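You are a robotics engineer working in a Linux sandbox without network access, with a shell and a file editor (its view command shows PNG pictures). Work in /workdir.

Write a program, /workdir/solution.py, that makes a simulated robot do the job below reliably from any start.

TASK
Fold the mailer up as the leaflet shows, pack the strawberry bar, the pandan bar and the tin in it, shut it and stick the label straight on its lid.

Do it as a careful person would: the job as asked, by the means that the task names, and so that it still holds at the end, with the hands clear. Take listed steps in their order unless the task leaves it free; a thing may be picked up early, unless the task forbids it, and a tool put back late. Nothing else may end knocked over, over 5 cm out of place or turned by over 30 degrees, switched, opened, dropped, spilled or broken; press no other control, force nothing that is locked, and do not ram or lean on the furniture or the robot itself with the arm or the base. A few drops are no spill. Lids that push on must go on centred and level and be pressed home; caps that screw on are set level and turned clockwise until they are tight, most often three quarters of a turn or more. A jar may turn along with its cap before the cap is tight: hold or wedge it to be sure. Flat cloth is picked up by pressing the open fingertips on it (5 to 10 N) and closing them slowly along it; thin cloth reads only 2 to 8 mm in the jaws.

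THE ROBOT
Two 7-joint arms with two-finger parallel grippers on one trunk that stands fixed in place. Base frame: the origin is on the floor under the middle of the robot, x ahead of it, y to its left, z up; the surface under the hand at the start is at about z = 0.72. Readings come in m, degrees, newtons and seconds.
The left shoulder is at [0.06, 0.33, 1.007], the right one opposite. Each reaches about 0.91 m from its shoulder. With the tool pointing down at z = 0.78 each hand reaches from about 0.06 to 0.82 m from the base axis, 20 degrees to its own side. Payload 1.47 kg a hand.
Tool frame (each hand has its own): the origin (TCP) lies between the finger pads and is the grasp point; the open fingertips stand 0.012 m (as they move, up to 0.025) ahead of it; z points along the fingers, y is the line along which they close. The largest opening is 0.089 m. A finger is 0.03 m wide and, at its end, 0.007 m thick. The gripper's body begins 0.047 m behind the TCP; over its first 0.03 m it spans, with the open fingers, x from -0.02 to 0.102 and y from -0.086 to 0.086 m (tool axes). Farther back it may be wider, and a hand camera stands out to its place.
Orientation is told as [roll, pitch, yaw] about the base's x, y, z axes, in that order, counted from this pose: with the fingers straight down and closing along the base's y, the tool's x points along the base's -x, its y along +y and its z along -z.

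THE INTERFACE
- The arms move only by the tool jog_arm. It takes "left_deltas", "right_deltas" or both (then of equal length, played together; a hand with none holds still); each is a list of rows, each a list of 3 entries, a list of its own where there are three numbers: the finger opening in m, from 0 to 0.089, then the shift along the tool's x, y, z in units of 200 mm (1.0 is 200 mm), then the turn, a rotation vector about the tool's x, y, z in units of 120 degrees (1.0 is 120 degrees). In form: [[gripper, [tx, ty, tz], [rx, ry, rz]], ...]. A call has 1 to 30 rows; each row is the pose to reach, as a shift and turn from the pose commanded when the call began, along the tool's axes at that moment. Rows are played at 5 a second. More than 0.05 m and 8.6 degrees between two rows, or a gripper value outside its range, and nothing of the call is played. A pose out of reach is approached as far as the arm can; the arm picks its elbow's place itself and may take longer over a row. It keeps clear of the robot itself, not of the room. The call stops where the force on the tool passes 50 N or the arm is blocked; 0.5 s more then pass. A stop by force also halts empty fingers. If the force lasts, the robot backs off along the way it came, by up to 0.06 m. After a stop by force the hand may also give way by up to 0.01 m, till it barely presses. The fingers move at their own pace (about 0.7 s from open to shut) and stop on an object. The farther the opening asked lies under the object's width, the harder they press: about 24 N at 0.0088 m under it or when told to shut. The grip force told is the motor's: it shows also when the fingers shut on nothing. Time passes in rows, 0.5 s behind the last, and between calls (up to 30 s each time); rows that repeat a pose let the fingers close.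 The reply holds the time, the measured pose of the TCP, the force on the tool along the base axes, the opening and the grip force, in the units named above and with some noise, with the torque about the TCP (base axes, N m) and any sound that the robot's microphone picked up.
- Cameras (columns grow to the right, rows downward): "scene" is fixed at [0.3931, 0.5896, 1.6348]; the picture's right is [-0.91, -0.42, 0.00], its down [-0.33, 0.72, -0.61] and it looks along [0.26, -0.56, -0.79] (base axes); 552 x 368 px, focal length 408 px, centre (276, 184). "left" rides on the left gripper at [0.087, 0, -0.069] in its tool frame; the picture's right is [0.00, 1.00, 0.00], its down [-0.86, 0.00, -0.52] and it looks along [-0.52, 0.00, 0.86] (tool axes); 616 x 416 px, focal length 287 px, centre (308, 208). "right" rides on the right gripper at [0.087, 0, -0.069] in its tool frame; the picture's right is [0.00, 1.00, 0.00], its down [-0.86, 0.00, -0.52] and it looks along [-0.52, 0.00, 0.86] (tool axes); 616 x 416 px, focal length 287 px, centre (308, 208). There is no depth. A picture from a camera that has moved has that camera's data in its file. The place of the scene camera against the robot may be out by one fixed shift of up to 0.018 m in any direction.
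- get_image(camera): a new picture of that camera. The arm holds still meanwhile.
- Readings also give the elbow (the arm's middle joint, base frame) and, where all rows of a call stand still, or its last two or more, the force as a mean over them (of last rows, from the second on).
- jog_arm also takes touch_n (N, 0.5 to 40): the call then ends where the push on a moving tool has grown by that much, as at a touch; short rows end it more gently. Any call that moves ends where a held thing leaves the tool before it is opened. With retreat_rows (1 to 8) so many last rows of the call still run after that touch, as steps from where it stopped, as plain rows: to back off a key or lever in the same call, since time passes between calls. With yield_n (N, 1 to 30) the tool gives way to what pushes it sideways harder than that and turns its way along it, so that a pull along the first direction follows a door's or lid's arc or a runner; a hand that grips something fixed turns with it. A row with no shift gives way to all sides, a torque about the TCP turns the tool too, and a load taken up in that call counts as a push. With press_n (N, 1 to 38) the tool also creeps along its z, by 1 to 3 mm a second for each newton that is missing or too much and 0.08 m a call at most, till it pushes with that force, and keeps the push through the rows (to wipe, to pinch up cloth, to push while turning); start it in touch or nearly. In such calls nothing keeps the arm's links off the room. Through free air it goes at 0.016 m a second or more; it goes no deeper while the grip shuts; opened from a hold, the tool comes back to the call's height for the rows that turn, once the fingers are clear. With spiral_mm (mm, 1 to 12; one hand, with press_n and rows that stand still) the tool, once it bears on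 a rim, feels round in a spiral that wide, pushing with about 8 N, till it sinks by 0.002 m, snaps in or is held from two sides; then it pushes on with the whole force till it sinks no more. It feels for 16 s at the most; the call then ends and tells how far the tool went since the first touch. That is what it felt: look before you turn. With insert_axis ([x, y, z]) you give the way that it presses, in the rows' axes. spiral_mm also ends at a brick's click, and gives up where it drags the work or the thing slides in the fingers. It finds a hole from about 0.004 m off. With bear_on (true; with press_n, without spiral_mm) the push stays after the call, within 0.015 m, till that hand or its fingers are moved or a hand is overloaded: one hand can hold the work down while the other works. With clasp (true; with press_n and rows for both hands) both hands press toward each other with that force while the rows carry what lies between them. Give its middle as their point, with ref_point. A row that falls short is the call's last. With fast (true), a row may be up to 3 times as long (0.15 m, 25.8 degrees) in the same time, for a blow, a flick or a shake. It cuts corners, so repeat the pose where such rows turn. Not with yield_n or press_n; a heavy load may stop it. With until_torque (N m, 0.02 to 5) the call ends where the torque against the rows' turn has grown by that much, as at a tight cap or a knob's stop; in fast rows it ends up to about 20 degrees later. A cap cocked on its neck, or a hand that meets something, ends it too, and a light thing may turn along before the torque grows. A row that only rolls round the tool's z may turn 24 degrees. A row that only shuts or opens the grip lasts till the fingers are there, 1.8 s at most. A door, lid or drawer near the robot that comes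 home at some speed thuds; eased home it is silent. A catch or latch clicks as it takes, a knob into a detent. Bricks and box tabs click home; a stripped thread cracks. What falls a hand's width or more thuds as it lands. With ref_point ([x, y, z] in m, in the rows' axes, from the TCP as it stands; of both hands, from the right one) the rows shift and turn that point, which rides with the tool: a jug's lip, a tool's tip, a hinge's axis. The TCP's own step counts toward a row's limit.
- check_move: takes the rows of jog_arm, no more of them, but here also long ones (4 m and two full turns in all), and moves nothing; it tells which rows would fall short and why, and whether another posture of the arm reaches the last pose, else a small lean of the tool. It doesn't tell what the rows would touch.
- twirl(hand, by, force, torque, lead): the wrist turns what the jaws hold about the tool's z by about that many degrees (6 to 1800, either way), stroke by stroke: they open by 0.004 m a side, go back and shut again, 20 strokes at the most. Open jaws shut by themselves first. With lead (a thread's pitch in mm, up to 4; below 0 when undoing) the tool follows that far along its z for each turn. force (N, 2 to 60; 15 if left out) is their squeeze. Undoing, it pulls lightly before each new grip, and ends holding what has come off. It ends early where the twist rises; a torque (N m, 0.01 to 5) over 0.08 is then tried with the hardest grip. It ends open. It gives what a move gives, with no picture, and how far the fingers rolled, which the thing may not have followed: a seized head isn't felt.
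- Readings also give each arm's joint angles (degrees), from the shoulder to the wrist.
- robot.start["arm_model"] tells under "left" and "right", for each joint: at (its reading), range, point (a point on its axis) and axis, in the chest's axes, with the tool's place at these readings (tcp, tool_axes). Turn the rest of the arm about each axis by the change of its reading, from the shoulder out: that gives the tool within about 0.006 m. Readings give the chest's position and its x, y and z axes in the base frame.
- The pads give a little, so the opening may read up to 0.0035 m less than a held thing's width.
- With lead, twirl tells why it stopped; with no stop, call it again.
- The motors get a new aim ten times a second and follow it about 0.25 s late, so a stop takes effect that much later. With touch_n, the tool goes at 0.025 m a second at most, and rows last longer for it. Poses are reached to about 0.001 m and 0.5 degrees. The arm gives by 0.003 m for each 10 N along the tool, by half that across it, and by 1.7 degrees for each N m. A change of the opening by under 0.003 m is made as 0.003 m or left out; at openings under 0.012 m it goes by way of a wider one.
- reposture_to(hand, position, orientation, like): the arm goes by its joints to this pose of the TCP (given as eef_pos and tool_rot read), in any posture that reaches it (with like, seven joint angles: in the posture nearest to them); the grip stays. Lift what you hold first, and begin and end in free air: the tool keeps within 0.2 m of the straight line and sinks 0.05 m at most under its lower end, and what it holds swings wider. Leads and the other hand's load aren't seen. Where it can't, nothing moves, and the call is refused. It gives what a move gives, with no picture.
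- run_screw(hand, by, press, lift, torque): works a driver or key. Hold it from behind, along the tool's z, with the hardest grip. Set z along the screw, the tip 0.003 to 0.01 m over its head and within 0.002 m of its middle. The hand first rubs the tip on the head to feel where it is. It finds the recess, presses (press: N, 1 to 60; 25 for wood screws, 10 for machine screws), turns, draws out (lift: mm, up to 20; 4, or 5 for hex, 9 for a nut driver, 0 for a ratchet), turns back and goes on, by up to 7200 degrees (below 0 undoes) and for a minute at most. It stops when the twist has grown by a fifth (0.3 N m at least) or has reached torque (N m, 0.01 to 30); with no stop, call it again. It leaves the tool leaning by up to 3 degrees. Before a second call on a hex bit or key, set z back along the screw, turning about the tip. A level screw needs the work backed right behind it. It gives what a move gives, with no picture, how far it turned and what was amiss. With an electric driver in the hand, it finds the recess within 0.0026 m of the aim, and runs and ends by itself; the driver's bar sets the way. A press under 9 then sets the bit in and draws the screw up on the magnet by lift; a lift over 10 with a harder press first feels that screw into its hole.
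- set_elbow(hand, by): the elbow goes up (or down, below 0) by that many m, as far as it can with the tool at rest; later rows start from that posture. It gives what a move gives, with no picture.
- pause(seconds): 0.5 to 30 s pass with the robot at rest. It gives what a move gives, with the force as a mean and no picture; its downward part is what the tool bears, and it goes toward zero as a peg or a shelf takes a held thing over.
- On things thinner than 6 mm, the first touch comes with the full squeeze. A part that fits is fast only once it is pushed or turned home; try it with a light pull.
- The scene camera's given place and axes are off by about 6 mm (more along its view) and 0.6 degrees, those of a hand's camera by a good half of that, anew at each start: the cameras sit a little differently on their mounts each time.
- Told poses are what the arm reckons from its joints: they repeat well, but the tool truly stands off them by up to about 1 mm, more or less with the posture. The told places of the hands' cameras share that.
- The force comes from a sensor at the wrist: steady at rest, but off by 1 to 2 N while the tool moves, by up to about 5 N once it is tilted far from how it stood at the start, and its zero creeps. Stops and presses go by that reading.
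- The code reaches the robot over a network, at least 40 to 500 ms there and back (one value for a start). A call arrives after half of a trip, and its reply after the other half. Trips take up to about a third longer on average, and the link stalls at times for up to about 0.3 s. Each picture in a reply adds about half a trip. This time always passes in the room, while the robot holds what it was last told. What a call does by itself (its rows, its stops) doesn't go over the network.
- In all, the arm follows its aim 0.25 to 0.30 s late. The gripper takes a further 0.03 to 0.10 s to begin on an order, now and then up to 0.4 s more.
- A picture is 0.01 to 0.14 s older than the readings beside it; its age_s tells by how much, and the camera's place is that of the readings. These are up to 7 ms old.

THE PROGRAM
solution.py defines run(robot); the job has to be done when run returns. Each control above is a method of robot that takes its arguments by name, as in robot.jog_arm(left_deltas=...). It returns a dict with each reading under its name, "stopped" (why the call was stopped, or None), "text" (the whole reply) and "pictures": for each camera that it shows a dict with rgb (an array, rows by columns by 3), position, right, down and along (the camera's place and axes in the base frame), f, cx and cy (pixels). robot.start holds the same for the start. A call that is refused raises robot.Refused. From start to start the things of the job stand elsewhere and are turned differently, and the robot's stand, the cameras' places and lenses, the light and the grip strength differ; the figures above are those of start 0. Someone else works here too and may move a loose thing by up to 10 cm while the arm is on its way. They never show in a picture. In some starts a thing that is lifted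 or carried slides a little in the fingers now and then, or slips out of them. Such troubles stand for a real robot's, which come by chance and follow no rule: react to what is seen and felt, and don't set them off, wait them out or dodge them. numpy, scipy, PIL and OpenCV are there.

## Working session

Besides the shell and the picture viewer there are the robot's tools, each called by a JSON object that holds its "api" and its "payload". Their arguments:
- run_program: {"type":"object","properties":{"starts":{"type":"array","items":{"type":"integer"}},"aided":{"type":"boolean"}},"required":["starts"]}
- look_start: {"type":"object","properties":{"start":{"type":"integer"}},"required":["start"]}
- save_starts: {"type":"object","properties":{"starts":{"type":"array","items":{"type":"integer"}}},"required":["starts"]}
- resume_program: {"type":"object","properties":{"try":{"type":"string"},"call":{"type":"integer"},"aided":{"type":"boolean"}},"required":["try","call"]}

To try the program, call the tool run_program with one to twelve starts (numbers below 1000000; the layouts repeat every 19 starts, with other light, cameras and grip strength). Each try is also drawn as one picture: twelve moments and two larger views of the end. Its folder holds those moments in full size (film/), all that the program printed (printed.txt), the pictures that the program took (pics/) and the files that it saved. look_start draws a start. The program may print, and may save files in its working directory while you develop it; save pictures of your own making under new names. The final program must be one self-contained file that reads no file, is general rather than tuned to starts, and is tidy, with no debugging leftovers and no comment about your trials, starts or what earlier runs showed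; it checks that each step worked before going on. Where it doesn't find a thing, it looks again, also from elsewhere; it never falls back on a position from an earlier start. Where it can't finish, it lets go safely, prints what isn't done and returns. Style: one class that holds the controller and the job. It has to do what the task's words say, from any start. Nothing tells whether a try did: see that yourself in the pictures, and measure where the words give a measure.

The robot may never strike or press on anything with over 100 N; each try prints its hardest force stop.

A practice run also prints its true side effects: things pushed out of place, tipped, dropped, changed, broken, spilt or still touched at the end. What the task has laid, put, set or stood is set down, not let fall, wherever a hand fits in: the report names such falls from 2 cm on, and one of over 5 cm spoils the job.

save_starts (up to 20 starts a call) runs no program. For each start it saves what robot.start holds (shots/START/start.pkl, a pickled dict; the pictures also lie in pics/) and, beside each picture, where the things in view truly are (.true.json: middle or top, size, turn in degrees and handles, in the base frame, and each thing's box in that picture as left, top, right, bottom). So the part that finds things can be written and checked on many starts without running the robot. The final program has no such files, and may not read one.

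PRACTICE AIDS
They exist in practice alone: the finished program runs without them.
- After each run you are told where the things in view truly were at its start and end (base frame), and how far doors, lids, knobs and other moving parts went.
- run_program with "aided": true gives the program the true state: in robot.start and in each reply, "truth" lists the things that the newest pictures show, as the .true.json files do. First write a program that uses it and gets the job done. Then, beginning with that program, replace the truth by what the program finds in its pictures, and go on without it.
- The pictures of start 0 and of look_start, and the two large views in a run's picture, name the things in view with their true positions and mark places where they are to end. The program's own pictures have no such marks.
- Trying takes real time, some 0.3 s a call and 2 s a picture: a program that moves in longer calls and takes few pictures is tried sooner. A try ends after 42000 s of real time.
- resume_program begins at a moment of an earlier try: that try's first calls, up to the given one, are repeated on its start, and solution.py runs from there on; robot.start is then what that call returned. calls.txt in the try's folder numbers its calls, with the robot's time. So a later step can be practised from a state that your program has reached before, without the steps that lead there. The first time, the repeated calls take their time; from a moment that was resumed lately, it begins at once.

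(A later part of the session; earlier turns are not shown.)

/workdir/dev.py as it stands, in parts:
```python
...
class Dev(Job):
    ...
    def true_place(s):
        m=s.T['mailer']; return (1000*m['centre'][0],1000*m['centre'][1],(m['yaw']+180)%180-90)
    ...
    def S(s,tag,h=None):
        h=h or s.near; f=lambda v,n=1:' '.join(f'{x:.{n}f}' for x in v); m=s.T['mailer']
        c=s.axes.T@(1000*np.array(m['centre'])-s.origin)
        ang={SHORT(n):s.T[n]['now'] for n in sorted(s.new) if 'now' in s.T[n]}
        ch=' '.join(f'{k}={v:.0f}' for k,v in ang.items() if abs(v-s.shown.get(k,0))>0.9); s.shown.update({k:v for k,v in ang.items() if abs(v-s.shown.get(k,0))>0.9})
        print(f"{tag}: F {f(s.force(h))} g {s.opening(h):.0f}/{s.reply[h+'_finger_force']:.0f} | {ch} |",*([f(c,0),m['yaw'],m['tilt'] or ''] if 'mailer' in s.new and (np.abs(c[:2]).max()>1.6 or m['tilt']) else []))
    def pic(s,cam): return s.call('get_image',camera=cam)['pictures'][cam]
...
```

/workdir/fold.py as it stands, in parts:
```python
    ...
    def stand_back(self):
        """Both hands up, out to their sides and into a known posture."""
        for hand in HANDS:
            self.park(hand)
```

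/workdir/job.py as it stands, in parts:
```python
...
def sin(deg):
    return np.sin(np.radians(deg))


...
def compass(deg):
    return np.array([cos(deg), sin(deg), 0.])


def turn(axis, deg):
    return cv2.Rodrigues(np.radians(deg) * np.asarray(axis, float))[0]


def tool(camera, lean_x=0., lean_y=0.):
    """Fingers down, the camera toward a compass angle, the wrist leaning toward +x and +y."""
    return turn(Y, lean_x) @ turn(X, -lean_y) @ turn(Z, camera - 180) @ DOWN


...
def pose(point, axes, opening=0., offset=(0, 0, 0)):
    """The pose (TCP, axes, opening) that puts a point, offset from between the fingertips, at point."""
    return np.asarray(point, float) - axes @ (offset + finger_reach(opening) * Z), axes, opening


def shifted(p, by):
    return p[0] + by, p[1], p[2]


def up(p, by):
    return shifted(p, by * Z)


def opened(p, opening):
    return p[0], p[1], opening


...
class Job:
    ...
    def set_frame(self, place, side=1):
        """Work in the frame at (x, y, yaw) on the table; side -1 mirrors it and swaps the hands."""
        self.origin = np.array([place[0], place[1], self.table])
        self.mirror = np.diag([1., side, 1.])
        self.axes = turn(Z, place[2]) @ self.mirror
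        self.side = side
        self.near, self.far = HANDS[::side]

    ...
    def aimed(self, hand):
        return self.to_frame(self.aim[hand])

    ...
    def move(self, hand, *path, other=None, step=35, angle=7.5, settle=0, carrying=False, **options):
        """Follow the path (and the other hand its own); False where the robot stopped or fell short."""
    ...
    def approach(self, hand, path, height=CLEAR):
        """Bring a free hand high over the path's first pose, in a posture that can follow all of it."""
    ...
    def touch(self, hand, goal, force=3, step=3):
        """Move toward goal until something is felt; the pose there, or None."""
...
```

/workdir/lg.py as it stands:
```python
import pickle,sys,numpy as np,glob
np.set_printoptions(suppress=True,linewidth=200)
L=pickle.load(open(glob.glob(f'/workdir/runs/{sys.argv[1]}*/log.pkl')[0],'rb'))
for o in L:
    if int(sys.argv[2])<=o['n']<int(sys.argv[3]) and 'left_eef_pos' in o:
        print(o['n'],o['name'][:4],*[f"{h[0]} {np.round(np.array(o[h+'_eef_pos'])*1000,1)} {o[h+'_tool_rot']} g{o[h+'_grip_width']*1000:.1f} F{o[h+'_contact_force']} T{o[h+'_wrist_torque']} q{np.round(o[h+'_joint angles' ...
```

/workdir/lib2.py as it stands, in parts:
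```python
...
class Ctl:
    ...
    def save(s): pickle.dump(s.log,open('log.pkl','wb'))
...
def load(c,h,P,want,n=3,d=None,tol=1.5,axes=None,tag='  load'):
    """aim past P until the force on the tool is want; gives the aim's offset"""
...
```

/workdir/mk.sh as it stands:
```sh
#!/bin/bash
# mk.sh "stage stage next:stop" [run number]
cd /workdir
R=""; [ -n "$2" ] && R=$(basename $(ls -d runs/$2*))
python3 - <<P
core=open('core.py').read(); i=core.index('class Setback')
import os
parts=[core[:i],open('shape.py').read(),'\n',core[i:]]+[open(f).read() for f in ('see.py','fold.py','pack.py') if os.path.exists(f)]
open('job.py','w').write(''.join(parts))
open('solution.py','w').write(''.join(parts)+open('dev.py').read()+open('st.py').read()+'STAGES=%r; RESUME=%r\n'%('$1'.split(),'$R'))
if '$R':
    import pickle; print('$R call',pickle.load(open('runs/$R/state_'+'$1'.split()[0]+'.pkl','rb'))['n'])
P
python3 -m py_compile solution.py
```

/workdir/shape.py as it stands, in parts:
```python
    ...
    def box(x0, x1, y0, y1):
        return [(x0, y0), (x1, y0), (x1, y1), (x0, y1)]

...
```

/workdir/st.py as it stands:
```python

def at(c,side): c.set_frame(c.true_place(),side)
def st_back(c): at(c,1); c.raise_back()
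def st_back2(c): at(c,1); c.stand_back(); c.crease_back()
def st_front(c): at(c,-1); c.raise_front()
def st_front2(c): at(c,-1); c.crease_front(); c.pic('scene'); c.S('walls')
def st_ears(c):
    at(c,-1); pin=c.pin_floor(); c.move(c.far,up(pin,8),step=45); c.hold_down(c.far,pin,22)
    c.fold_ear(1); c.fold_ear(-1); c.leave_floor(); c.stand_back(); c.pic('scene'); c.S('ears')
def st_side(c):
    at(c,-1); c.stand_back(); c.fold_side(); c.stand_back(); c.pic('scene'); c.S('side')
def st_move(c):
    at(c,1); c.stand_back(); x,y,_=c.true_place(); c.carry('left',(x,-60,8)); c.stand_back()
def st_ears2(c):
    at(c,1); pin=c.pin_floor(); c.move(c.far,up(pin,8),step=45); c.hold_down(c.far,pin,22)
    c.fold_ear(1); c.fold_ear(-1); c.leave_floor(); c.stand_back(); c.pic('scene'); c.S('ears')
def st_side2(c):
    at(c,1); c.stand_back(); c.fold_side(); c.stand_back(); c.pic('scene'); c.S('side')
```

```bash
cd /workdir && cat model.py m2.py; ls runs/045*/ runs/045*/pics | head -60; ls shots/8 shots/8/pics; python3 -c "
import json;print(json.dumps(json.load(open('shots/8/pics/000_scene.true.json')))[:5000])"
```

```text
exec(open('/workdir/lib2.py').read())
import json,glob
def _mir(p): return [(x,-y) for x,y in p]
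def _rect(x0,x1,y0,y1): return [(x0,y0),(x1,y0),(x1,y1),(x0,y1)]
PAN={'floor':(None,None,None,_rect(-56.4,56.4,-93,93)),
 'front':('floor',(-56.4,0),(0,1,0),_rect(-131,-56.4,-90,90)),
 'back':('floor',(56.4,0),(0,-1,0),_rect(56.4,131.7,-90,90)),
 'lid':('back',(131.7,0),(0,-1,0),_rect(131.7,241.5,-82,82)),
 'tuck':('lid',(241.5,0),(0,-1,0),[(241.5,-77.5),(290,-77.5),(304,-71.5),(310,-57.5),(310,57.5),(304,71.5),(290,77.5),(241.5,77.5)])}
for S,s in (('L',1),('R',-1)):
    m=(lambda p:p) if s>0 else _mir; ax=(s,0,0)
    ear=[(58.5,89.8),(129,89.8),(127.5,117),(113.5,142),(58.5,142)]
    PAN[S+'be']=('back',(0,s*89.8),ax,m(ear)); PAN[S+'fe']=('front',(0,s*89.8),ax,m([(-x,y) for x,y in ear]))
    PAN[S+'o']=('floor',(0,s*93),ax,m(_rect(-57.5,57.5,93,168.4)))
    PAN[S+'t']=(S+'o',(0,s*168.4),ax,m(_rect(-54,54,168.4,175.2)))
    PAN[S+'i']=(S+'t',(0,s*175.2),ax,m([(-53.5,175.2),(53.5,175.2),(50.5,248.5),(-50.5,248.5)]))
    PAN[S+'w']=('lid',(0,s*81.8),ax,m([(134.5,81.8),(235,81.8),(212,147.5),(180,147.5),(160,130),(144,108)]))
def frames(A):
    T={}
    for n,(par,h,ax,poly) in PAN.items():
        if par is None: T[n]=(np.eye(3),np.zeros(3)); continue
        R,t=T[par]; Q=rot(ax,A.get(n,0)); c=np.array([*h,1.5]); T[n]=(R@Q,t+R@(c-Q@c))
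    return T
def at(A,n,x,y,z=1.5):
    R,t=frames(A)[n]; return R@[x,y,z]+t
def poly_sd(poly,X):
    P=np.array(poly,float); E=np.roll(P,-1,0)-P; D=X[:,None,:]-P
    t=np.clip((D*E).sum(2)/(E*E).sum(1),0,1); d=np.linalg.norm(D-t[...,None]*E,axis=2).min(1)
    cr=E[:,0]*D[...,1]-E[:,1]*D[...,0]; ins=(cr>0).all(1)|(cr<0).all(1)
    return np.where(ins,-d,d)
def hand_boxes(g):
    z=tipz(g); B={}
    for s in (1,-1):
        k='+' if s>0 else '-'; y=lambda a,b:sorted((s*a,s*b))
        B['tip'+k]=((-15.5,15.5),y(g/2,g/2+6.5),(z-11,z)); B['fin'+k]=((-16,16),y(g/2,g/2+12),(z-42,z-11))
        B['lnk'+k]=((-19,19),y(g/2+4,g/2+27),(z-56,z-38)); B['knu'+k]=((-19,19),y(max(0,g/2-12),50+g*.41),(min(z-76,-55),z-54))
    B['palm']=((-28,28),(-51,51),(-70,-47)); B['body']=((-38,38),(-51,51),(-150,-70))
    B['box']=((-60,-35),(-18,18),(-125,-85)); B['cam']=((72,112),(-20,20),(-103,-68)); B['stalk']=((38,85),(-6,6),(-140,-100))
    B['flange']=((-42,42),(-42,42),(-215,-150))
    return {k:np.array(v,float) for k,v in B.items()}
def box_pts(b,step):
    ax=[np.linspace(lo,hi,max(2,int(np.ceil((hi-lo)/step))+1)) for lo,hi in b]
    G=np.stack(np.meshgrid(*ax,indexing='ij'),-1).reshape(-1,3)
    return G[((G==b[:,0])|(G==b[:,1])).any(1)]
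_hp={}
def hand_pts(g):
    g=round(g)
    if g not in _hp:
        L=[(k,box_pts(b,5 if k[:3] in('tip','fin') else 10)) for k,b in hand_boxes(g).items()]
        _hp[g]=(np.vstack([p for _,p in L]),np.array(sum([[k]*len(p) for k,p in L],[])))
    return _hp[g]
def box_sd(b,X):
    q=np.maximum(b[:,0]-X,X-b[:,1]); return np.linalg.norm(np.maximum(q,0),axis=1)+np.minimum(q.max(1),0)
def hand_sd(P,X,skip=()):
    Y=(X-P[0])@P[1]; best=(1e9,'')
    for k,b in hand_boxes(P[2]).items():
        if k[:3] not in skip: best=min(best,(box_sd(b,Y).min(),k))
    return best
_pp={}
def pan_pts(n):
    if n not in _pp:
        P=np.array(PAN[n][3],float); G=np.stack(np.meshgrid(np.arange(P[:,0].min(),P[:,0].max(),6),np.arange(P[:,1].min(),P[:,1].max(),6)),-1).reshape(-1,2)
        G=G[poly_sd(P,G)<0]; E=[np.linspace(a,b,int(np.linalg.norm(b-a)/3)+2) for a,b in zip(P,np.roll(P,-1,0))]
        G=np.vstack([G]+E); _pp[n]=np.c_[G,np.full(len(G),1.5)]
    return _pp[n]
def clear(P,A,other=None,contact=(),lim=8):
    """list of (clearance,what) below lim"""
    out=[]; T=frames(A); H,names=hand_pts(P[2]); X=H@P[1].T+P[0]
    for n,(R,t) in T.items():
        d,k=hand_sd(P,pan_pts(n)@R.T+t,('tip','fin') if n in contact else ())
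        if d-1.5<lim and not(n not in contact and k[:3]=='tip' and abs(R[2,2])>.999 and t[2]<1 and d>-1): out.append((round(d-1.5),k+'/'+n))
    m=np.array([k[:3] not in('tip','fin') for k in names]); i=np.argmin(np.where(m,X[:,2],1e9))
    if X[i,2]<lim+3: out.append((round(X[i,2]),names[i]+'/table'))
    if other is not None:
        d,k=hand_sd(other,X)
        if d<lim+15: out.append((round(d),'other '+k))
    return sorted(out)
def layouts():
    L={}
    for i in range(19):
        T={}
        for f in glob.glob(f'/workdir/shots/{i}/pics/*.true.json'):
            for t in json.load(open(f))['things']: T[t['name']]=t
        L[i]=T
    return L
def draw(items,views=((-60,25),(0,0),(-90,0),(0,90)),sc=0.9,size=(400,330),ctr=(0,0,80)):
    """items: (angles, [hand poses]); one row of views each"""
    rows=[]
    for A,Hs,*tag in items:
        F=[]
        for n,(R,t) in frames(A).items(): F.append((np.c_[np.array(PAN[n][3]),np.full(len(PAN[n][3]),1.5)]@R.T+t,(190,150,100)))
        for j,P in enumerate(Hs):
            for k,b in hand_boxes(P[2]).items():
                for a in range(3):
                    for e in (0,1):
                        u,v=[i for i in range(3) if i!=a]; q=np.zeros((4,3)); q[:,a]=b[a,e]; q[:,u]=b[u,[0,1,1,0]]; q[:,v]=b[v,[0,0,1,1]]
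                        F.append((q@P[1].T+P[0],(90,90,90) if k in('cam','stalk') else [(120,160,230),(230,130,130)][j]))
        ims=[]
        for az,el in views:
            V=np.array([[0,-1,0],[0,0,-1],[1,0,0]])@rot('y',-el)@rot('z',-az); im=np.full((size[1],size[0],3),255,np.uint8); zb=np.full(im.shape[:2],1e9)
            yy,xx=np.mgrid[:size[1],:size[0]]
            for q,col in F:
                c=(q-ctr)@V.T*sc+[size[0]/2,size[1]/2,0]; n=np.cross(c[1]-c[0],c[2]-c[0]); n/=np.linalg.norm(n)+1e-9
                m=np.zeros(zb.shape,np.uint8); cv2.fillPoly(m,[np.round(c[:,:2]).astype(np.int32)],1); cv2.polylines(m,[np.round(c[:,:2]).astype(np.int32)],True,2)
                z=np.clip(c[0,2]-((xx-c[0,0])*n[0]+(yy-c[0,1])*n[1])/(n[2] if abs(n[2])>1e-3 else 1e-3),c[:,2].min(),c[:,2].max())-(m==2)*1.5
                w=(m>0)&(z<zb); zb[w]=z[w]; im[w&(m==1)]=np.array(col)*(0.65+0.35*abs(n[2])); im[w&(m==2)]=40
            if tag: cv2.putText(im,str(tag[0]),(3,14),0,0.5,(0,0,0),1)
            ims.append(im)
        rows.append(np.hstack(ims))
    from PIL import Image; Image.fromarray(np.vstack(rows)).save('/workdir/v/a.png')
exec(open('/workdir/model.py').read())
_p=pose
exec(open('/workdir/core.py').read())
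class FakeRobot:
    def __init__(s,i): s.start=pickle.load(open(f'/workdir/shots/{i}/start.pkl','rb'))
J=Job(FakeRobot(8))
def pushed(P,A,n,lo,hi,step=2):
    """least angle of panel n, from lo on, that is free of the hand"""
    for a in np.arange(lo,hi,step):
        R,t=frames({**A,n:a})[n]; d,k=hand_sd(P,pan_pts(n)@R.T+t)
        if d>=1.5: return a
    return hi
def contact(P,A,n):
    R,t=frames(A)[n]; Q=pan_pts(n); Yy=((Q@R.T+t)-P[0])@P[1]
    D=np.array([box_sd(b,Yy) for b in hand_boxes(P[2]).values()]); k,i=np.unravel_index(D.argmin(),D.shape)
    return list(hand_boxes(0))[k],Q[i,:2].round().astype(int).tolist()
def lowest(P):
    H,n=hand_pts(P[2]); return (H@P[1].T+P[0])[:,2].min()
runs/045_start8/:
calls.txt
film
film.png
log.pkl
pics
printed.txt
solution.py
state_next.pkl
state_side2.pkl

runs/045_start8/pics:
247_scene.json
247_scene.png
298_scene.json
298_scene.png
shots/8:
pics
start.pkl

shots/8/pics:
000_left.json
000_left.png
000_left.true.json
000_right.json
000_right.png
000_right.true.json
000_scene.json
000_scene.png
000_scene.true.json
{"time_s": 0.0, "things": [{"name": "mailer", "centre": [0.415, 0.062, 0.721], "size": [0.186, 0.113, 0.003], "yaw": -90.0, "tilt": 0, "foot_top_z": [0.72, 0.723], "box": [312, 209, 388, 276]}, {"name": "strawberry bar", "centre": [0.591, -0.286, 0.735], "size": [0.099, 0.042, 0.018], "yaw": 170.0, "tilt": 0, "foot_top_z": [0.726, 0.744], "box": [311, 136, 347, 156]}, {"name": "mailer inside", "top": [0.419, 0.062, 0.723], "size": [0.142, 0.086], "yaw": -90.0}, {"name": "pandan bar", "centre": [0.58, -0.359, 0.735], "size": [0.099, 0.042, 0.018], "yaw": 173.0, "tilt": 0, "foot_top_z": [0.726, 0.744], "box": [322, 126, 358, 145]}, {"name": "tin", "centre": [0.479, -0.305, 0.738], "size": [0.052, 0.052, 0.025], "yaw":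 172.0, "tilt": 0, "foot_top_z": [0.726, 0.751], "box": [359, 142, 379, 158]}, {"name": "label", "centre": [0.549, 0.342, 0.795], "size": [0.1, 0.092, 0.0], "yaw": -88.0, "tilt": 0, "foot_top_z": [0.794, 0.796], "box": [195, 255, 269, 310]}, {"name": "mailer left back ear", "centre": [0.508, 0.177, 0.721], "handles": [[0.504, 0.196, 0.721]], "moves": "turns", "axis": [1.0, -0.01, 0.0], "pivot": [0.51, 0.151, 0.721], "now": 0.0, "shut_open": [90.0, 0.0], "box": [275, 247, 311, 273]}, {"name": "mailer left lid wing", "centre": [0.601, 0.171, 0.721], "handles": [[0.612, 0.201, 0.721]], "moves": "turns", "axis": [1.0, -0.01, 0.0], "pivot": [0.6, 0.143, 0.721], "now": 0.0, "shut_open": [90.0, 0.0], "box": [233, 231, 279, 257]}, {"name": "mailer back wall", "centre": [0.509, 0.061, 0.721], "moves": "turns", "axis": [-0.01, -1.0, 0.0], "pivot": [0.471, 0.062, 0.721], "now": -0.0, "shut_open": [90.0, 0.0], "box": [279, 201, 340, 258]}, {"name": "mailer left outer wall", "centre": [0.415, 0.193, 0.721], "moves": "turns", "axis": [1.0, -0.01, 0.0], "pivot": [0.415, 0.155, 0.721], "now": -0.0, "shut_open": [90.0, 0.0], "box": [297, 258, 365, 302]}, {"name": "mailer left wall top", "centre": [0.416, 0.234, 0.721], "moves": "turns", "axis": [1.0, -0.01, 0.0], "pivot": [0.416, 0.23, 0.721], "now": 0.0, "shut_open": [90.0, 0.0], "box": [298, 283, 352, 303]}, {"name": "mailer lid", "centre": [0.601, 0.061, 0.721], "moves": "turns", "axis": [-0.01, -1.0, 0.0], "pivot": [0.546, 0.061, 0.721], "now": -0.0, "shut_open": [90.0, 0.0], "box": [235, 192, 309, 245]}, {"name": "label feeder", "centre": [0.586, 0.343, 0.757], "size": [0.12, 0.118, 0.075], "yaw": -88.0, "tilt": 0, "foot_top_z": [0.72, 0.795], "box": [168, 246, 254, 336]}, {"name": "mailer left inner wall", "centre": [0.416, 0.274,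 0.721], "handles": [[0.416, 0.303, 0.721]], "moves": "turns", "axis": [1.0, -0.01, 0.0], "pivot": [0.416, 0.237, 0.721], "now": 0.0, "shut_open": [90.0, 0.0], "box": [283, 285, 351, 333]}, {"name": "mailer left front ear", "centre": [0.323, 0.178, 0.721], "handles": [[0.327, 0.197, 0.721]], "moves": "turns", "axis": [1.0, -0.01, 0.0], "pivot": [0.32, 0.152, 0.721], "now": -0.0, "shut_open": [90.0, 0.0], "box": [360, 274, 402, 302]}, {"name": "mailer tuck flap", "centre": [0.69, 0.06, 0.721], "handles": [[0.716, 0.06, 0.721]], "moves": "turns", "axis": [-0.01, -1.0, 0.0], "pivot": [0.656, 0.061, 0.721], "now": -0.0, "shut_open": [90.0, 0.0], "box": [213, 188, 266, 229]}]}
```

View /workdir/start0/pics/000_scene.png

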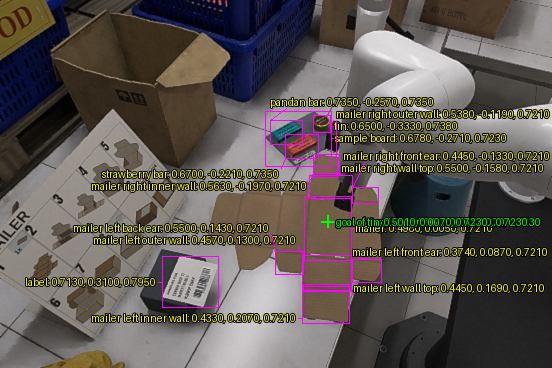

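```bash
cd /workdir && ls -t v | head -40; cat up.py; python3 - <<'E'
import pickle
s=pickle.load(open('runs/045_start8/state_next.pkl','rb'))
for k,v in s['T'].items(): print(k,{a:b for a,b in v.items() if a not in('name','box','axis','pivot','moves','handles')})
print(s.keys())
E
```

```text
a.png
b.png
c.png
m18.png
m9.png
m0.png
right0.png
left0.png
scene0.png
import sys
from PIL import Image
# usage: up.py out scale cols rot files...
out=sys.argv[1]; sc=float(sys.argv[2]); cols=int(sys.argv[3]); rot=int(sys.argv[4]); fs=sys.argv[5:]
from PIL import ImageDraw
ims=[Image.open(f).convert('RGB').rotate(rot,expand=True) for f in fs]
ims=[i.resize((int(i.width*sc),int(i.height*sc)),Image.LANCZOS) for i in ims]
w=max(i.width for i in ims); h=max(i.height for i in ims)
W=Image.new('RGB',(w*min(cols,len(ims)),h*((len(ims)+cols-1)//cols)))
for j,i in enumerate(ims):
    ImageDraw.Draw(i).text((3,3),fs[j].split('/')[-1],fill=(255,255,0))
    W.paste(i,(w*(j%cols),h*(j//cols)))
W.save(out)
mailer {'centre': [0.422, -0.059, 0.721], 'size': [0.186, 0.113, 0.003], 'yaw': -82.0, 'tilt': 0, 'foot_top_z': [0.72, 0.723]}
strawberry bar {'centre': [0.591, -0.286, 0.735], 'size': [0.099, 0.042, 0.018], 'yaw': 170.0, 'tilt': 0, 'foot_top_z': [0.726, 0.744]}
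mailer inside {'top': [0.426, -0.059, 0.723], 'size': [0.142, 0.086], 'yaw': -82.0}
pandan bar {'centre': [0.58, -0.359, 0.735], 'size': [0.099, 0.042, 0.018], 'yaw': 173.0, 'tilt': 0, 'foot_top_z': [0.726, 0.744]}
tin {'centre': [0.479, -0.305, 0.738], 'size': [0.052, 0.052, 0.025], 'yaw': 172.0, 'tilt': 0, 'foot_top_z': [0.726, 0.751]}
label {'centre': [0.549, 0.342, 0.795], 'size': [0.1, 0.092, 0.0], 'yaw': -88.0, 'tilt': 0, 'foot_top_z': [0.794, 0.796]}
mailer left back ear {'centre': [0.441, 0.034, 0.758], 'now': 89.5, 'shut_open': [90.0, 0.0]}
mailer left lid wing {'centre': [0.465, 0.058, 0.851], 'now': -0.5, 'shut_open': [90.0, 0.0]}
mailer back wall {'centre': [0.479, -0.052, 0.759], 'now': 89.2, 'shut_open': [90.0, 0.0]}
mailer left outer wall {'centre': [0.409, 0.033, 0.759], 'now': 89.6, 'shut_open': [90.0, 0.0]}
mailer left wall top {'centre': [0.41, 0.03, 0.796], 'now': 93.8, 'shut_open': [90.0, 0.0]}
mailer lid {'centre': [0.48, -0.051, 0.851], 'now': -0.2, 'shut_open': [90.0, 0.0]}
label feeder {'centre': [0.586, 0.343, 0.757], 'size': [0.12, 0.118, 0.075], 'yaw': -88.0, 'tilt': 0, 'foot_top_z': [0.72, 0.795]}
mailer left inner wall {'centre': [0.41, 0.026, 0.759], 'now': 85.7, 'shut_open': [90.0, 0.0]}
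mailer left front ear {'centre': [0.378, 0.026, 0.758], 'now': 89.5, 'shut_open': [90.0, 0.0]}
mailer tuck flap {'centre': [0.482, -0.051, 0.94], 'now': -0.0, 'shut_open': [90.0, 0.0]}
mailer right inner wall {'centre': [0.434, -0.145, 0.76], 'now': 90.5, 'shut_open': [90.0, 0.0]}
mailer right lid wing {'centre': [0.495, -0.16, 0.851], 'now': 0.0, 'shut_open': [90.0, 0.0]}
mailer front wall {'centre': [0.366, -0.067, 0.759], 'now': 89.3, 'shut_open': [90.0, 0.0]}
mailer right outer wall {'centre': [0.435, -0.152, 0.759], 'now': 89.6, 'shut_open': [90.0, 0.0]}
mailer right front ear {'centre': [0.403, -0.153, 0.758], 'now': 89.5, 'shut_open': [90.0, 0.0]}
mailer right wall top {'centre': [0.434, -0.149, 0.797], 'now': 88.9, 'shut_open': [90.0, 0.0]}
mailer right back ear {'centre': [0.466, -0.144, 0.758], 'now': 89.5, 'shut_open': [90.0, 0.0]}
mailer leaflet {'centre': [0.861, 0.314, 0.853], 'size': [0.42, 0.193, 0.265], 'yaw': -99.0, 'tilt': 0, 'foot_top_z': [0.72, 0.985]}
sample board {'centre': [0.547, -0.31, 0.723], 'size': [0.2, 0.15, 0.006], 'yaw': 172.0, 'tilt': 0, 'foot_top_z': [0.72, 0.726]}
barcode reader {'centre': [0.34, 0.59, 0.742], 'size': [0.151, 0.062, 0.044], 'yaw': -30.0, 'tilt': 0, 'foot_top_z': [0.72, 0.764]}
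near empty carton flap {'centre': [0.779, -0.135, 1.004], 'now': 212.0, 'shut_open': [0.0, 190.0]}
dict_keys(['n', 'shown', 'T', 'new', 'aim', 'chain', 'table', 'held', 'origin', 'mirror', 'axes', 'side', 'near', 'far'])
```

View /workdir/runs/045_start8/film.png

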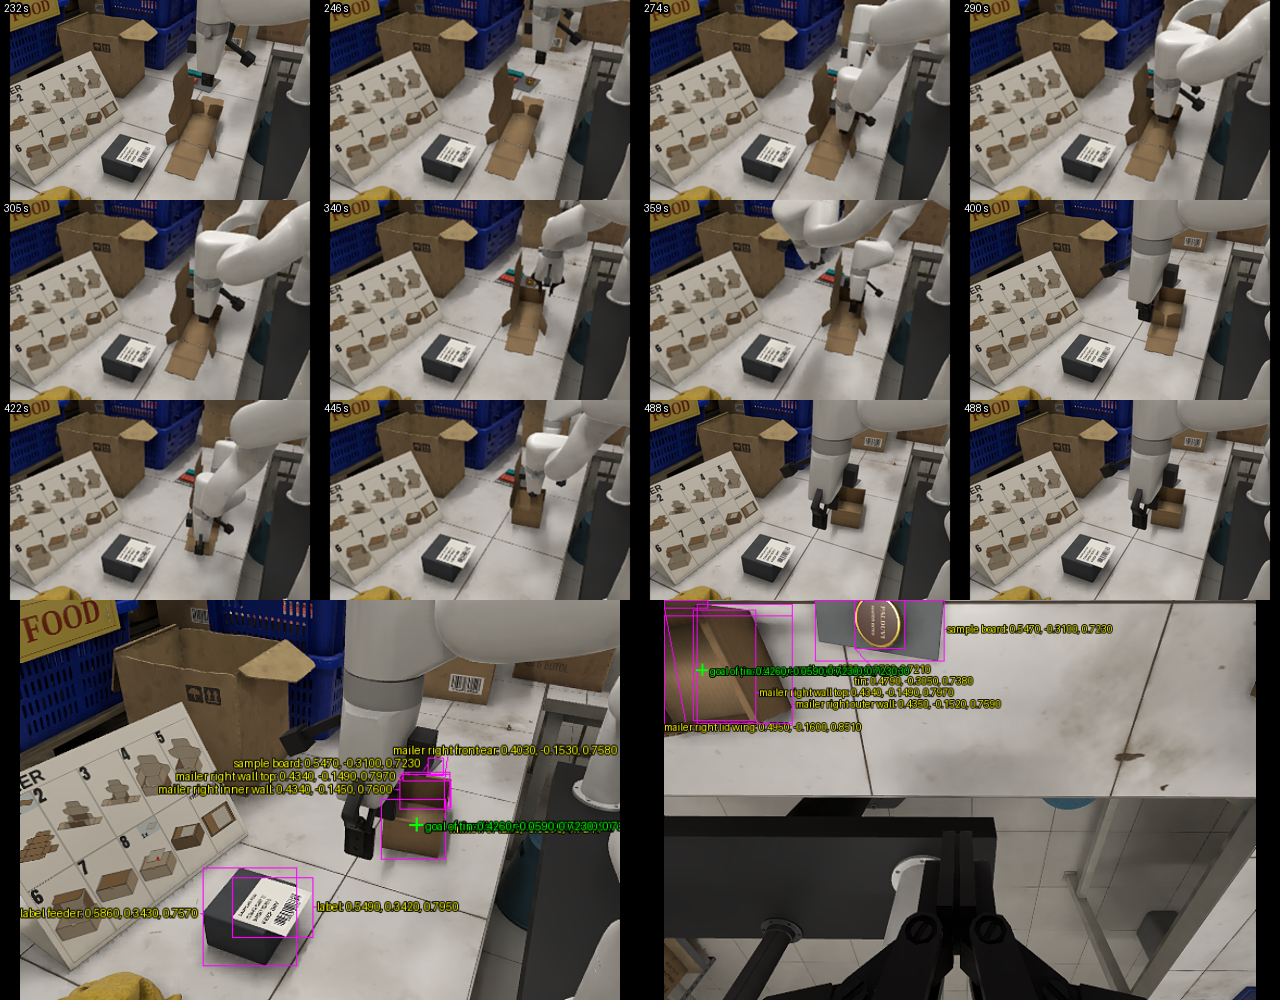

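```bash
cd /workdir && ls runs/00[1-4]*/pics | head -50; grep -n -i leaflet runs/00*/solution.py | head
```

```text
runs/002_start0/pics:
000_left.json
000_left.png
000_right.json
000_right.png
000_scene.json
000_scene.png
002_left.json
002_left.png
004_left.json
004_left.png
007_left.json
007_left.png
009_left.json
009_left.png
012_left.json
012_left.png
013_scene.json
013_scene.png

runs/003_start8/pics:
000_left.json
000_left.png
000_right.json
000_right.png
000_scene.json
000_scene.png
005_left.json
005_left.png
007_left.json
007_left.png
010_left.json
010_left.png
012_left.json
012_left.png
013_scene.json
013_scene.png
018_left.json
018_left.png
020_left.json
020_left.png
022_left.json
022_left.png
025_left.json
025_left.png

runs/004_start8/pics:
000_left.json
000_left.png
000_right.json
```

```bash
cd /workdir && python3 up.py v/a.png 0.6 3 0 runs/002_start0/pics/0{02,04,07,09,12}_left.png runs/003_start8/pics/005_left.png
```

```text
(no output)
```

View /workdir/v/a.png

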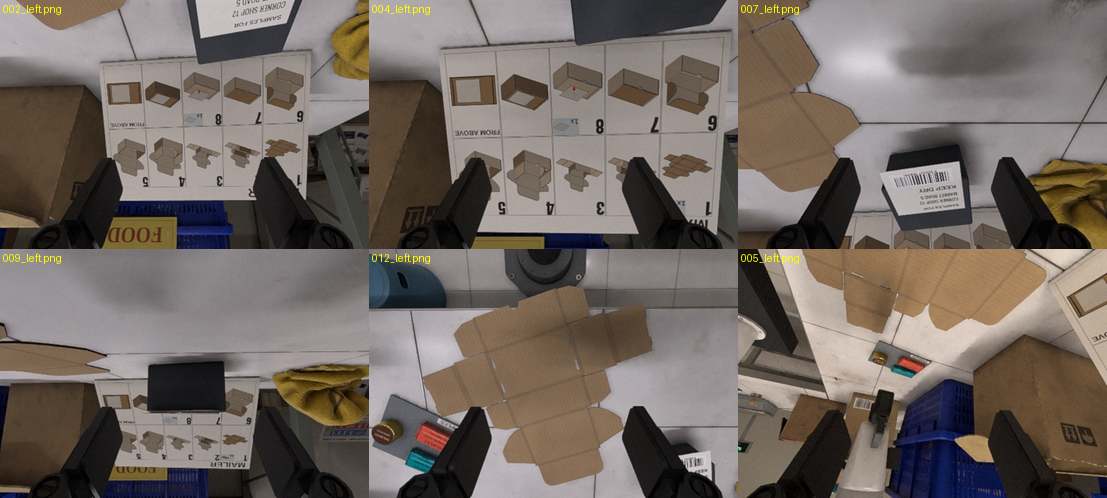

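```bash
cd /workdir && python3 - <<'E'
from PIL import Image
im=Image.open('runs/002_start0/pics/004_left.png').crop((110,40,570,400)).rotate(180).resize((1150,900),Image.LANCZOS); im.save('v/a.png')
E
```

```text
(no output)
```

View /workdir/v/a.png

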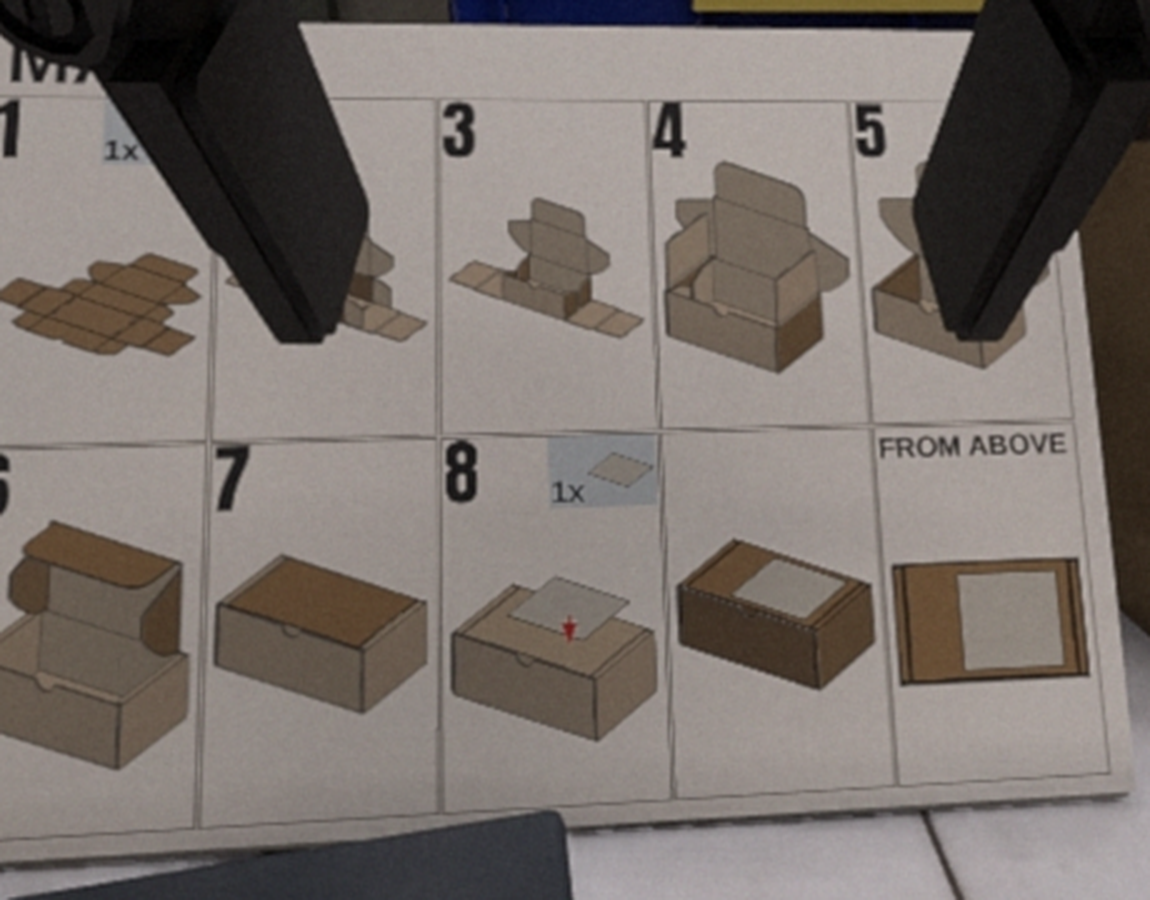

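```bash
cd /workdir && cat > pack.py <<'E'

    # ---- packing

    def take(self, hand, place, item):
        """Pick a thing up from (x, y, z, yaw); gives its foot's pose in the tool's axes."""
        width, _, lean, ahead, _ = ITEMS[item]
        foot = np.array(place[:3])
        axes = turn(Z, place[3]) @ tool(180, lean)
        grip = pose(foot + compass(place[3]) * ahead + Z * (4 + 15 * sin(-lean)), axes, width)
        self.approach(hand, [grip])
        self.move(hand, opened(up(grip, 60), width + 24), step=45)
        self.move(hand, opened(grip, width + 24), step=15)
        for g in (width + 4, width - 3):
            self.move(hand, opened(grip, g), settle=3)
        self.S('grip', hand)
        self.move(hand, opened(up(grip, 30), width - 3), step=10, carrying=True, settle=3)
        self.S('lifted', hand)

    def put(self, hand, item, y, pushed):
        width, height, lean, ahead, x = ITEMS[item]
        axes = tool(180, lean)
        down = pose([x + ahead, y, 3 + 4 + 15 * sin(-lean)], axes, width)
        held = lambda p: opened(p, self.aim[hand][2])
        entry = shifted(down, [-30, 0, 130])
        self.approach(hand, [held(entry), held(down)])
        self.move(hand, held(entry), held(up(down, 80)), step=30, carrying=True)
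        self.move(hand, held(up(down, 6)), step=15, carrying=True)
        self.S('low', hand)
        at = self.touch(hand, held(up(down, -5)), force=2.5, step=2)
        self.S(f'down {at[0][2] - down[0][2]:.1f}', hand)
        self.move(hand, opened(up(at, 0.5), width + 5), settle=2)
        above = up(down, height + 2)
        self.move(hand, opened(above, width + 5), step=12)
        if pushed is not None:
            way = np.sign(pushed - y)
            axes = tool(180, min(lean, -10))
            finger = lambda at, z: pose([x, at - way * (width / 2 + 7), z], axes)
            self.move(hand, opened(above, 0), finger(y - 5 * way, height + 14), settle=2)
            self.move(hand, finger(y - 5 * way, 10), finger(pushed, 10), step=8, settle=1)
            self.S('pushed', hand)
            self.move(hand, finger(pushed - 4 * way, 10), finger(pushed - 4 * way, 40), step=12)
        here = self.aimed(hand)
        self.move(hand, up(here, 50), shifted(here, [-40, 0, 110]))
E
cat >> shape.py <<'E'

# Things to pack: width in the jaws, height, the hand's lean, the grip's place along it, its x in the box.
ITEMS = {'tin': (52, 25, -18, 0, 24), 'strawberry bar': (42, 18, -3, -20, 2), 'pandan bar': (42, 18, -3, -20, 2)}
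E
cat >> st.py <<'E'
def rel(c,n):
    t=c.T[n]; m=c.true_place(); p=turn(Z,-m[2])@(1000*np.array(t['centre'])-[m[0],m[1],720]); return f"{n[:3]} {p.round(0)} {(t['yaw']-m[2]+90)%180-90:.0f} t{t['tilt']}"
def item(c,n,y,to):
    t=c.T[n]; c.set_frame((0,0,0)); c.take('right',(1000*t['centre'][0],1000*t['centre'][1],1000*t['foot_top_z'][0]-720,(t['yaw']+90)%180-90),n)
    at(c,1); c.put('right',n,y,to); c.pic('right'); c.S(rel(c,n),'right')
def st_tin(c): item(c,'tin',-8,-52)
def st_bar1(c): item(c,'strawberry bar',11,51)
def st_bar2(c): item(c,'pandan bar',-1,None); print(*[rel(c,n) for n in ITEMS],sep='; '); c.stand_back()
E
cp runs/045_start8/state_next.pkl runs/045_start8/state_tin.pkl; ./mk.sh "tin bar1 bar2 next:stop" 045
```

```text
045_start8 call 250
```

{"api": "resume_program", "payload": {"try": "045_start8", "call": 250, "aided": true}}

```text
start 8: the program ran to its end; ended at 552 s after 37 calls; force stops 0; side effects: none; picture: runs/046_start8/film.png
truly, at the start (base frame, m): mailer middle [0.415, 0.062, 0.721], turned -90.0 degrees; strawberry bar middle [0.591, -0.286, 0.735], turned 170.0 degrees; mailer inside top [0.419, 0.062, 0.723], turned -90.0 degrees; pandan bar middle [0.58, -0.359, 0.735], turned 173.0 degrees; tin middle [0.479, -0.305, 0.738], turned 172.0 degrees; label middle [0.549, 0.342, 0.795], turned -88.0 degrees; mailer left back ear middle [0.508, 0.177, 0.721], turned to 0.0 degrees (shut 90.0, open 0.0); mailer left lid wing middle [0.601, 0.171, 0.721], turned to 0.0 degrees (shut 90.0, open 0.0); mailer back wall middle [0.509, 0.061, 0.721], turned to -0.0 degrees (shut 90.0, open 0.0); mailer left outer wall middle [0.415, 0.193, 0.721], turned to -0.0 degrees (shut 90.0, open 0.0); mailer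 left wall top middle [0.416, 0.234, 0.721], turned to 0.0 degrees (shut 90.0, open 0.0); mailer lid middle [0.601, 0.061, 0.721], turned to -0.0 degrees (shut 90.0, open 0.0); label feeder middle [0.586, 0.343, 0.757], turned -88.0 degrees; mailer left inner wall middle [0.416, 0.274, 0.721], turned to 0.0 degrees (shut 90.0, open 0.0); mailer left front ear middle [0.323, 0.178, 0.721], turned to -0.0 degrees (shut 90.0, open 0.0); mailer tuck flap middle [0.69, 0.06, 0.721], turned to -0.0 degrees (shut 90.0, open 0.0)
truly, at the end (base frame, m): mailer middle [0.422, -0.06, 0.721], turned -82.0 degrees; strawberry bar middle [0.417, -0.007, 0.732], turned -172.0 degrees; mailer inside top [0.426, -0.059, 0.723], turned -82.0 degrees; pandan bar middle [0.58, -0.359, 0.735], turned 173.0 degrees; tin middle [0.455, -0.113, 0.735], turned -175.0 degrees; label middle [0.549, 0.342, 0.795], turned -88.0 degrees; mailer lid middle [0.48, -0.052, 0.851], turned to -0.2 degrees (shut 90.0, open 0.0); mailer left wall top middle [0.41, 0.029, 0.796], turned to 93.8 degrees (shut 90.0, open 0.0); mailer front wall middle [0.366, -0.068, 0.759], turned to 89.4 degrees (shut 90.0, open 0.0); mailer left lid wing middle [0.465, 0.057, 0.851], turned to -0.5 degrees (shut 90.0, open 0.0); mailer right wall top middle [0.434, -0.149, 0.797], turned to 88.9 degrees (shut 90.0, open 0.0); mailer left front ear middle [0.379, 0.025, 0.758], turned to 89.5 degrees (shut 90.0, open 0.0); mailer left inner wall middle [0.41, 0.026, 0.759], turned to 85.7 degrees (shut 90.0, open 0.0); mailer left outer wall middle [0.409, 0.033, 0.759], turned to 89.6 degrees (shut 90.0, open 0.0); mailer back wall middle [0.479, -0.052, 0.759], turned to 89.3 degrees (shut 90.0, open 0.0); mailer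 right lid wing middle [0.495, -0.161, 0.851], turned to 0.0 degrees (shut 90.0, open 0.0)
truly, parts that move: mailer left back ear turns from 90 (shut) to 0 (open) degrees: 0 at the start, 0 to 90 on the way, 89.5 at the end; mailer left lid wing turns from 90 (shut) to 0 (open) degrees: 0 at the start, -0.5 to 0 on the way, -0.5 at the end; mailer back wall turns from 90 (shut) to 0 (open) degrees: -0 at the start, -0 to 89.3 on the way, 89.3 at the end; mailer left outer wall turns from 90 (shut) to 0 (open) degrees: -0 at the start, -0 to 90.3 on the way, 89.6 at the end; mailer left wall top turns from 90 (shut) to 0 (open) degrees: 0 at the start, -0.2 to 98.2 on the way, 93.8 at the end; mailer lid turns from 90 (shut) to 0 (open) degrees: -0 at the start, -0.2 to -0 on the way, -0.2 at the end; mailer left inner wall turns from 90 (shut) to 0 (open) degrees: 0 at the start, 0 to 105.8 on the way, 85.7 at the end; mailer left front ear turns from 90 (shut) to 0 (open) degrees: -0 at the start, -0 to 90 on the way, 89.5 at the end
== tin @250 t=488
grip: F -0.1 -0.2 0.3 g 52/18 |  | 422 -59 1 -82.0 
lifted: F 0.0 -0.1 -0.3 g 52/18 |  | 422 -59 1 -82.0 
low: F -0.1 -0.1 -0.4 g 52/18 |  |
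down 0.2: F -0.1 -0.3 0.3 g 52/18 |  |
pushed: F 0.1 -0.3 0.1 g 0/23 |  |
tin [ 25. -57.  15.] -3 t0: F 0.2 -0.2 0.0 g 0/23 |  |
== bar1 @268 t=520
  ease right 11 [   9    4   -3   99    0   74 -164]
grip: F 0.4 -0.3 2.5 g 42/18 |  | 422 -60 1 -82.0 
lifted: F -0.1 -0.3 0.0 g 42/18 |  | 422 -60 1 -82.0 
low: F -0.3 -0.3 0.0 g 42/18 |  |
down 3.7: F -0.2 -0.2 0.0 g 42/18 |  |
pushed: F -0.1 -2.1 6.2 g 0/23 |  |
str [ 2. 53. 12.] 0 t0: F -0.3 -0.4 0.3 g 0/23 |  |
== bar2 @287 t=552
SETBACK the right arm cannot reach its work
```

```bash
cd /workdir && python3 lg.py 046 262 288 right | cut -c1-170; python3 up.py v/a.png 0.9 2 0 runs/046*/pics/*_right.png
```

```text
262 jog_ r [440.2 -64.6 753.1] [-0.2, -17.9, 7.9] g56.8 F[-0.1, -0.1, 0.1] T[0.02, 0.0, 0.05] q[  40   18   -8  140  -43    8 -112]
263 jog_ r [440.1 -64.7 779.6] [-0.2, -17.9, 7.9] g56.8 F[0.0, -0.3, 0.1] T[0.03, 0.01, 0.05] q[  37   13   -3  141  -38   12 -118]
264 jog_ r [434.4 -26.7 782.3] [0.0, -18.0, 7.9] g0.0 F[0.0, -0.3, 0.1] T[0.04, 0.0, 0.04] q[  40   15   -1  137  -37   15 -115]
265 jog_ r [441.3 -74.9 753.1] [0.0, -18.0, 7.9] g0.0 F[0.1, -0.3, 0.1] T[0.04, 0.02, 0.06] q[  38   18   -7  141  -46    7 -112]
266 jog_ r [440.5 -71.6 783.3] [0.0, -18.0, 7.9] g0.0 F[0.0, -0.2, 0.2] T[0.03, 0.02, 0.04] q[  34   12   -1  142  -38   12 -119]
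267 jog_ r [400.8 -77.  893. ] [0.0, -18.0, 7.9] g0.0 F[0.2, -0.2, 0.0] T[0.02, 0.02, 0.05] q[  33  -11    6  148  -17   29 -135]
269 jog_ r [ 400.6  -77.3 1050.3] [0.0, -18.0, 7.9] g0.0 F[0.0, -0.2, -0.1] T[0.03, 0.0, 0.05] q[  36  -23    4  130   -9   57 -144]
270 repo r [ 570.2 -281.2 1050.4] [0.1, -3.1, -9.8] g0.0 F[-0.3, -0.3, 0.3] T[0.05, -0.03, 0.01] q[   9    4   -3   99    0   74 -164]
271 jog_ r [ 570.7 -282.   815.7] [0.2, -3.1, -9.8] g66.0 F[-0.2, -0.2, 0.2] T[0.04, -0.03, 0.0] q[   5   18    1  121   -1   37 -164]
272 jog_ r [ 570.4 -282.3  755.3] [0.2, -3.1, -9.8] g66.0 F[-0.2, -0.2, 0.4] T[0.05, -0.02, 0.0] q[   4   26    1  122   -2   29 -163]
273 jog_ r [ 570.2 -282.4  755.2] [0.2, -3.1, -9.8] g46.0 F[-0.3, -0.3, 0.4] T[0.05, -0.04, 0.01] q[   4   26    1  122   -2   29 -163]
274 jog_ r [ 570.5 -282.3  755.3] [0.2, -3.1, -9.8] g42.0 F[0.4, -0.3, 2.5] T[0.08, 0.0, -0.01] q[   4   26    1  122   -2   29 -163]
275 jog_ r [ 570.7 -282.4  784.9] [0.2, -3.1, -9.8] g42.0 F[-0.1, -0.3, 0.0] T[0.05, -0.01, 0.0] q[   4   22    2  122   -2   33 -163]
276 jog_ r [ 569.5 -282.9 1049.2] [0.0, -2.8, -9.8] g42.0 F[-0.1, -0.3, -0.4] T[0.05, -0.01, 0.01] q[   3    4    3   99   -1   74 -164]
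277 repo r [ 371.5  -55.8 1049.8] [-0.1, -2.9, 7.8] g42.0 F[-0.1, -0.2, 0.0] T[0.03, 0.0, 0.01] q[  41  -14    1  119   -2   73 -145]
278 jog_ r [401.6 -51.5 831.3] [-0.1, -2.9, 7.7] g42.0 F[-0.1, -0.2, 0.0] T[0.02, 0.0, 0.0] q[  39    5    1  136   -3   36 -146]
279 jog_ r [401.3 -51.5 757.4] [-0.1, -2.9, 7.8] g42.0 F[-0.3, -0.3, 0.0] T[0.04, -0.03, 0.01] q[  39   16    1  137   -5   24 -144]
280 jog_ r [402.  -50.9 755.2] [0.0, -3.2, 7.7] g42.0 F[-0.2, -0.2, 0.0] T[0.04, -0.01, 0.01] q[  39   17    1  137   -5   23 -144]
281 jog_ r [401.1 -51.5 755.8] [0.0, -3.2, 8.0] g47.3 F[-0.2, -0.1, 0.3] T[0.02, -0.03, 0.0] q[  38   16    1  138   -5   23 -144]
282 jog_ r [401.  -51.8 771.9] [0.0, -3.1, 8.0] g47.3 F[0.2, -0.2, 0.3] T[0.04, 0.03, 0.0] q[  38   14    1  138   -4   26 -144]
283 jog_ r [422.9 -82.3 775.9] [0.0, -10.0, 8.0] g0.0 F[-0.1, -0.3, 0.2] T[0.04, -0.02, 0.03] q[  38   12   -4  143  -13   17 -141]
284 jog_ r [418.3 -37.7 757.2] [0.2, -10.2, 7.8] g0.0 F[0.2, -2.1, 6.2] T[0.07, 0.0, 0.01] q[  43   18   -3  138  -15   16 -134]
285 jog_ r [416.7 -41.8 783.7] [0.0, -10.0, 7.9] g0.0 F[-0.1, 0.0, 0.1] T[0.0, -0.01, 0.02] q[  41   13   -2  138  -14   21 -136]
286 jog_ r [377.  -47.6 893.9] [0.0, -10.1, 8.0] g0.0 F[-0.2, -0.4, 0.3] T[0.05, -0.01, 0.02] q[  42   -8    2  141   -9   39 -138]
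```

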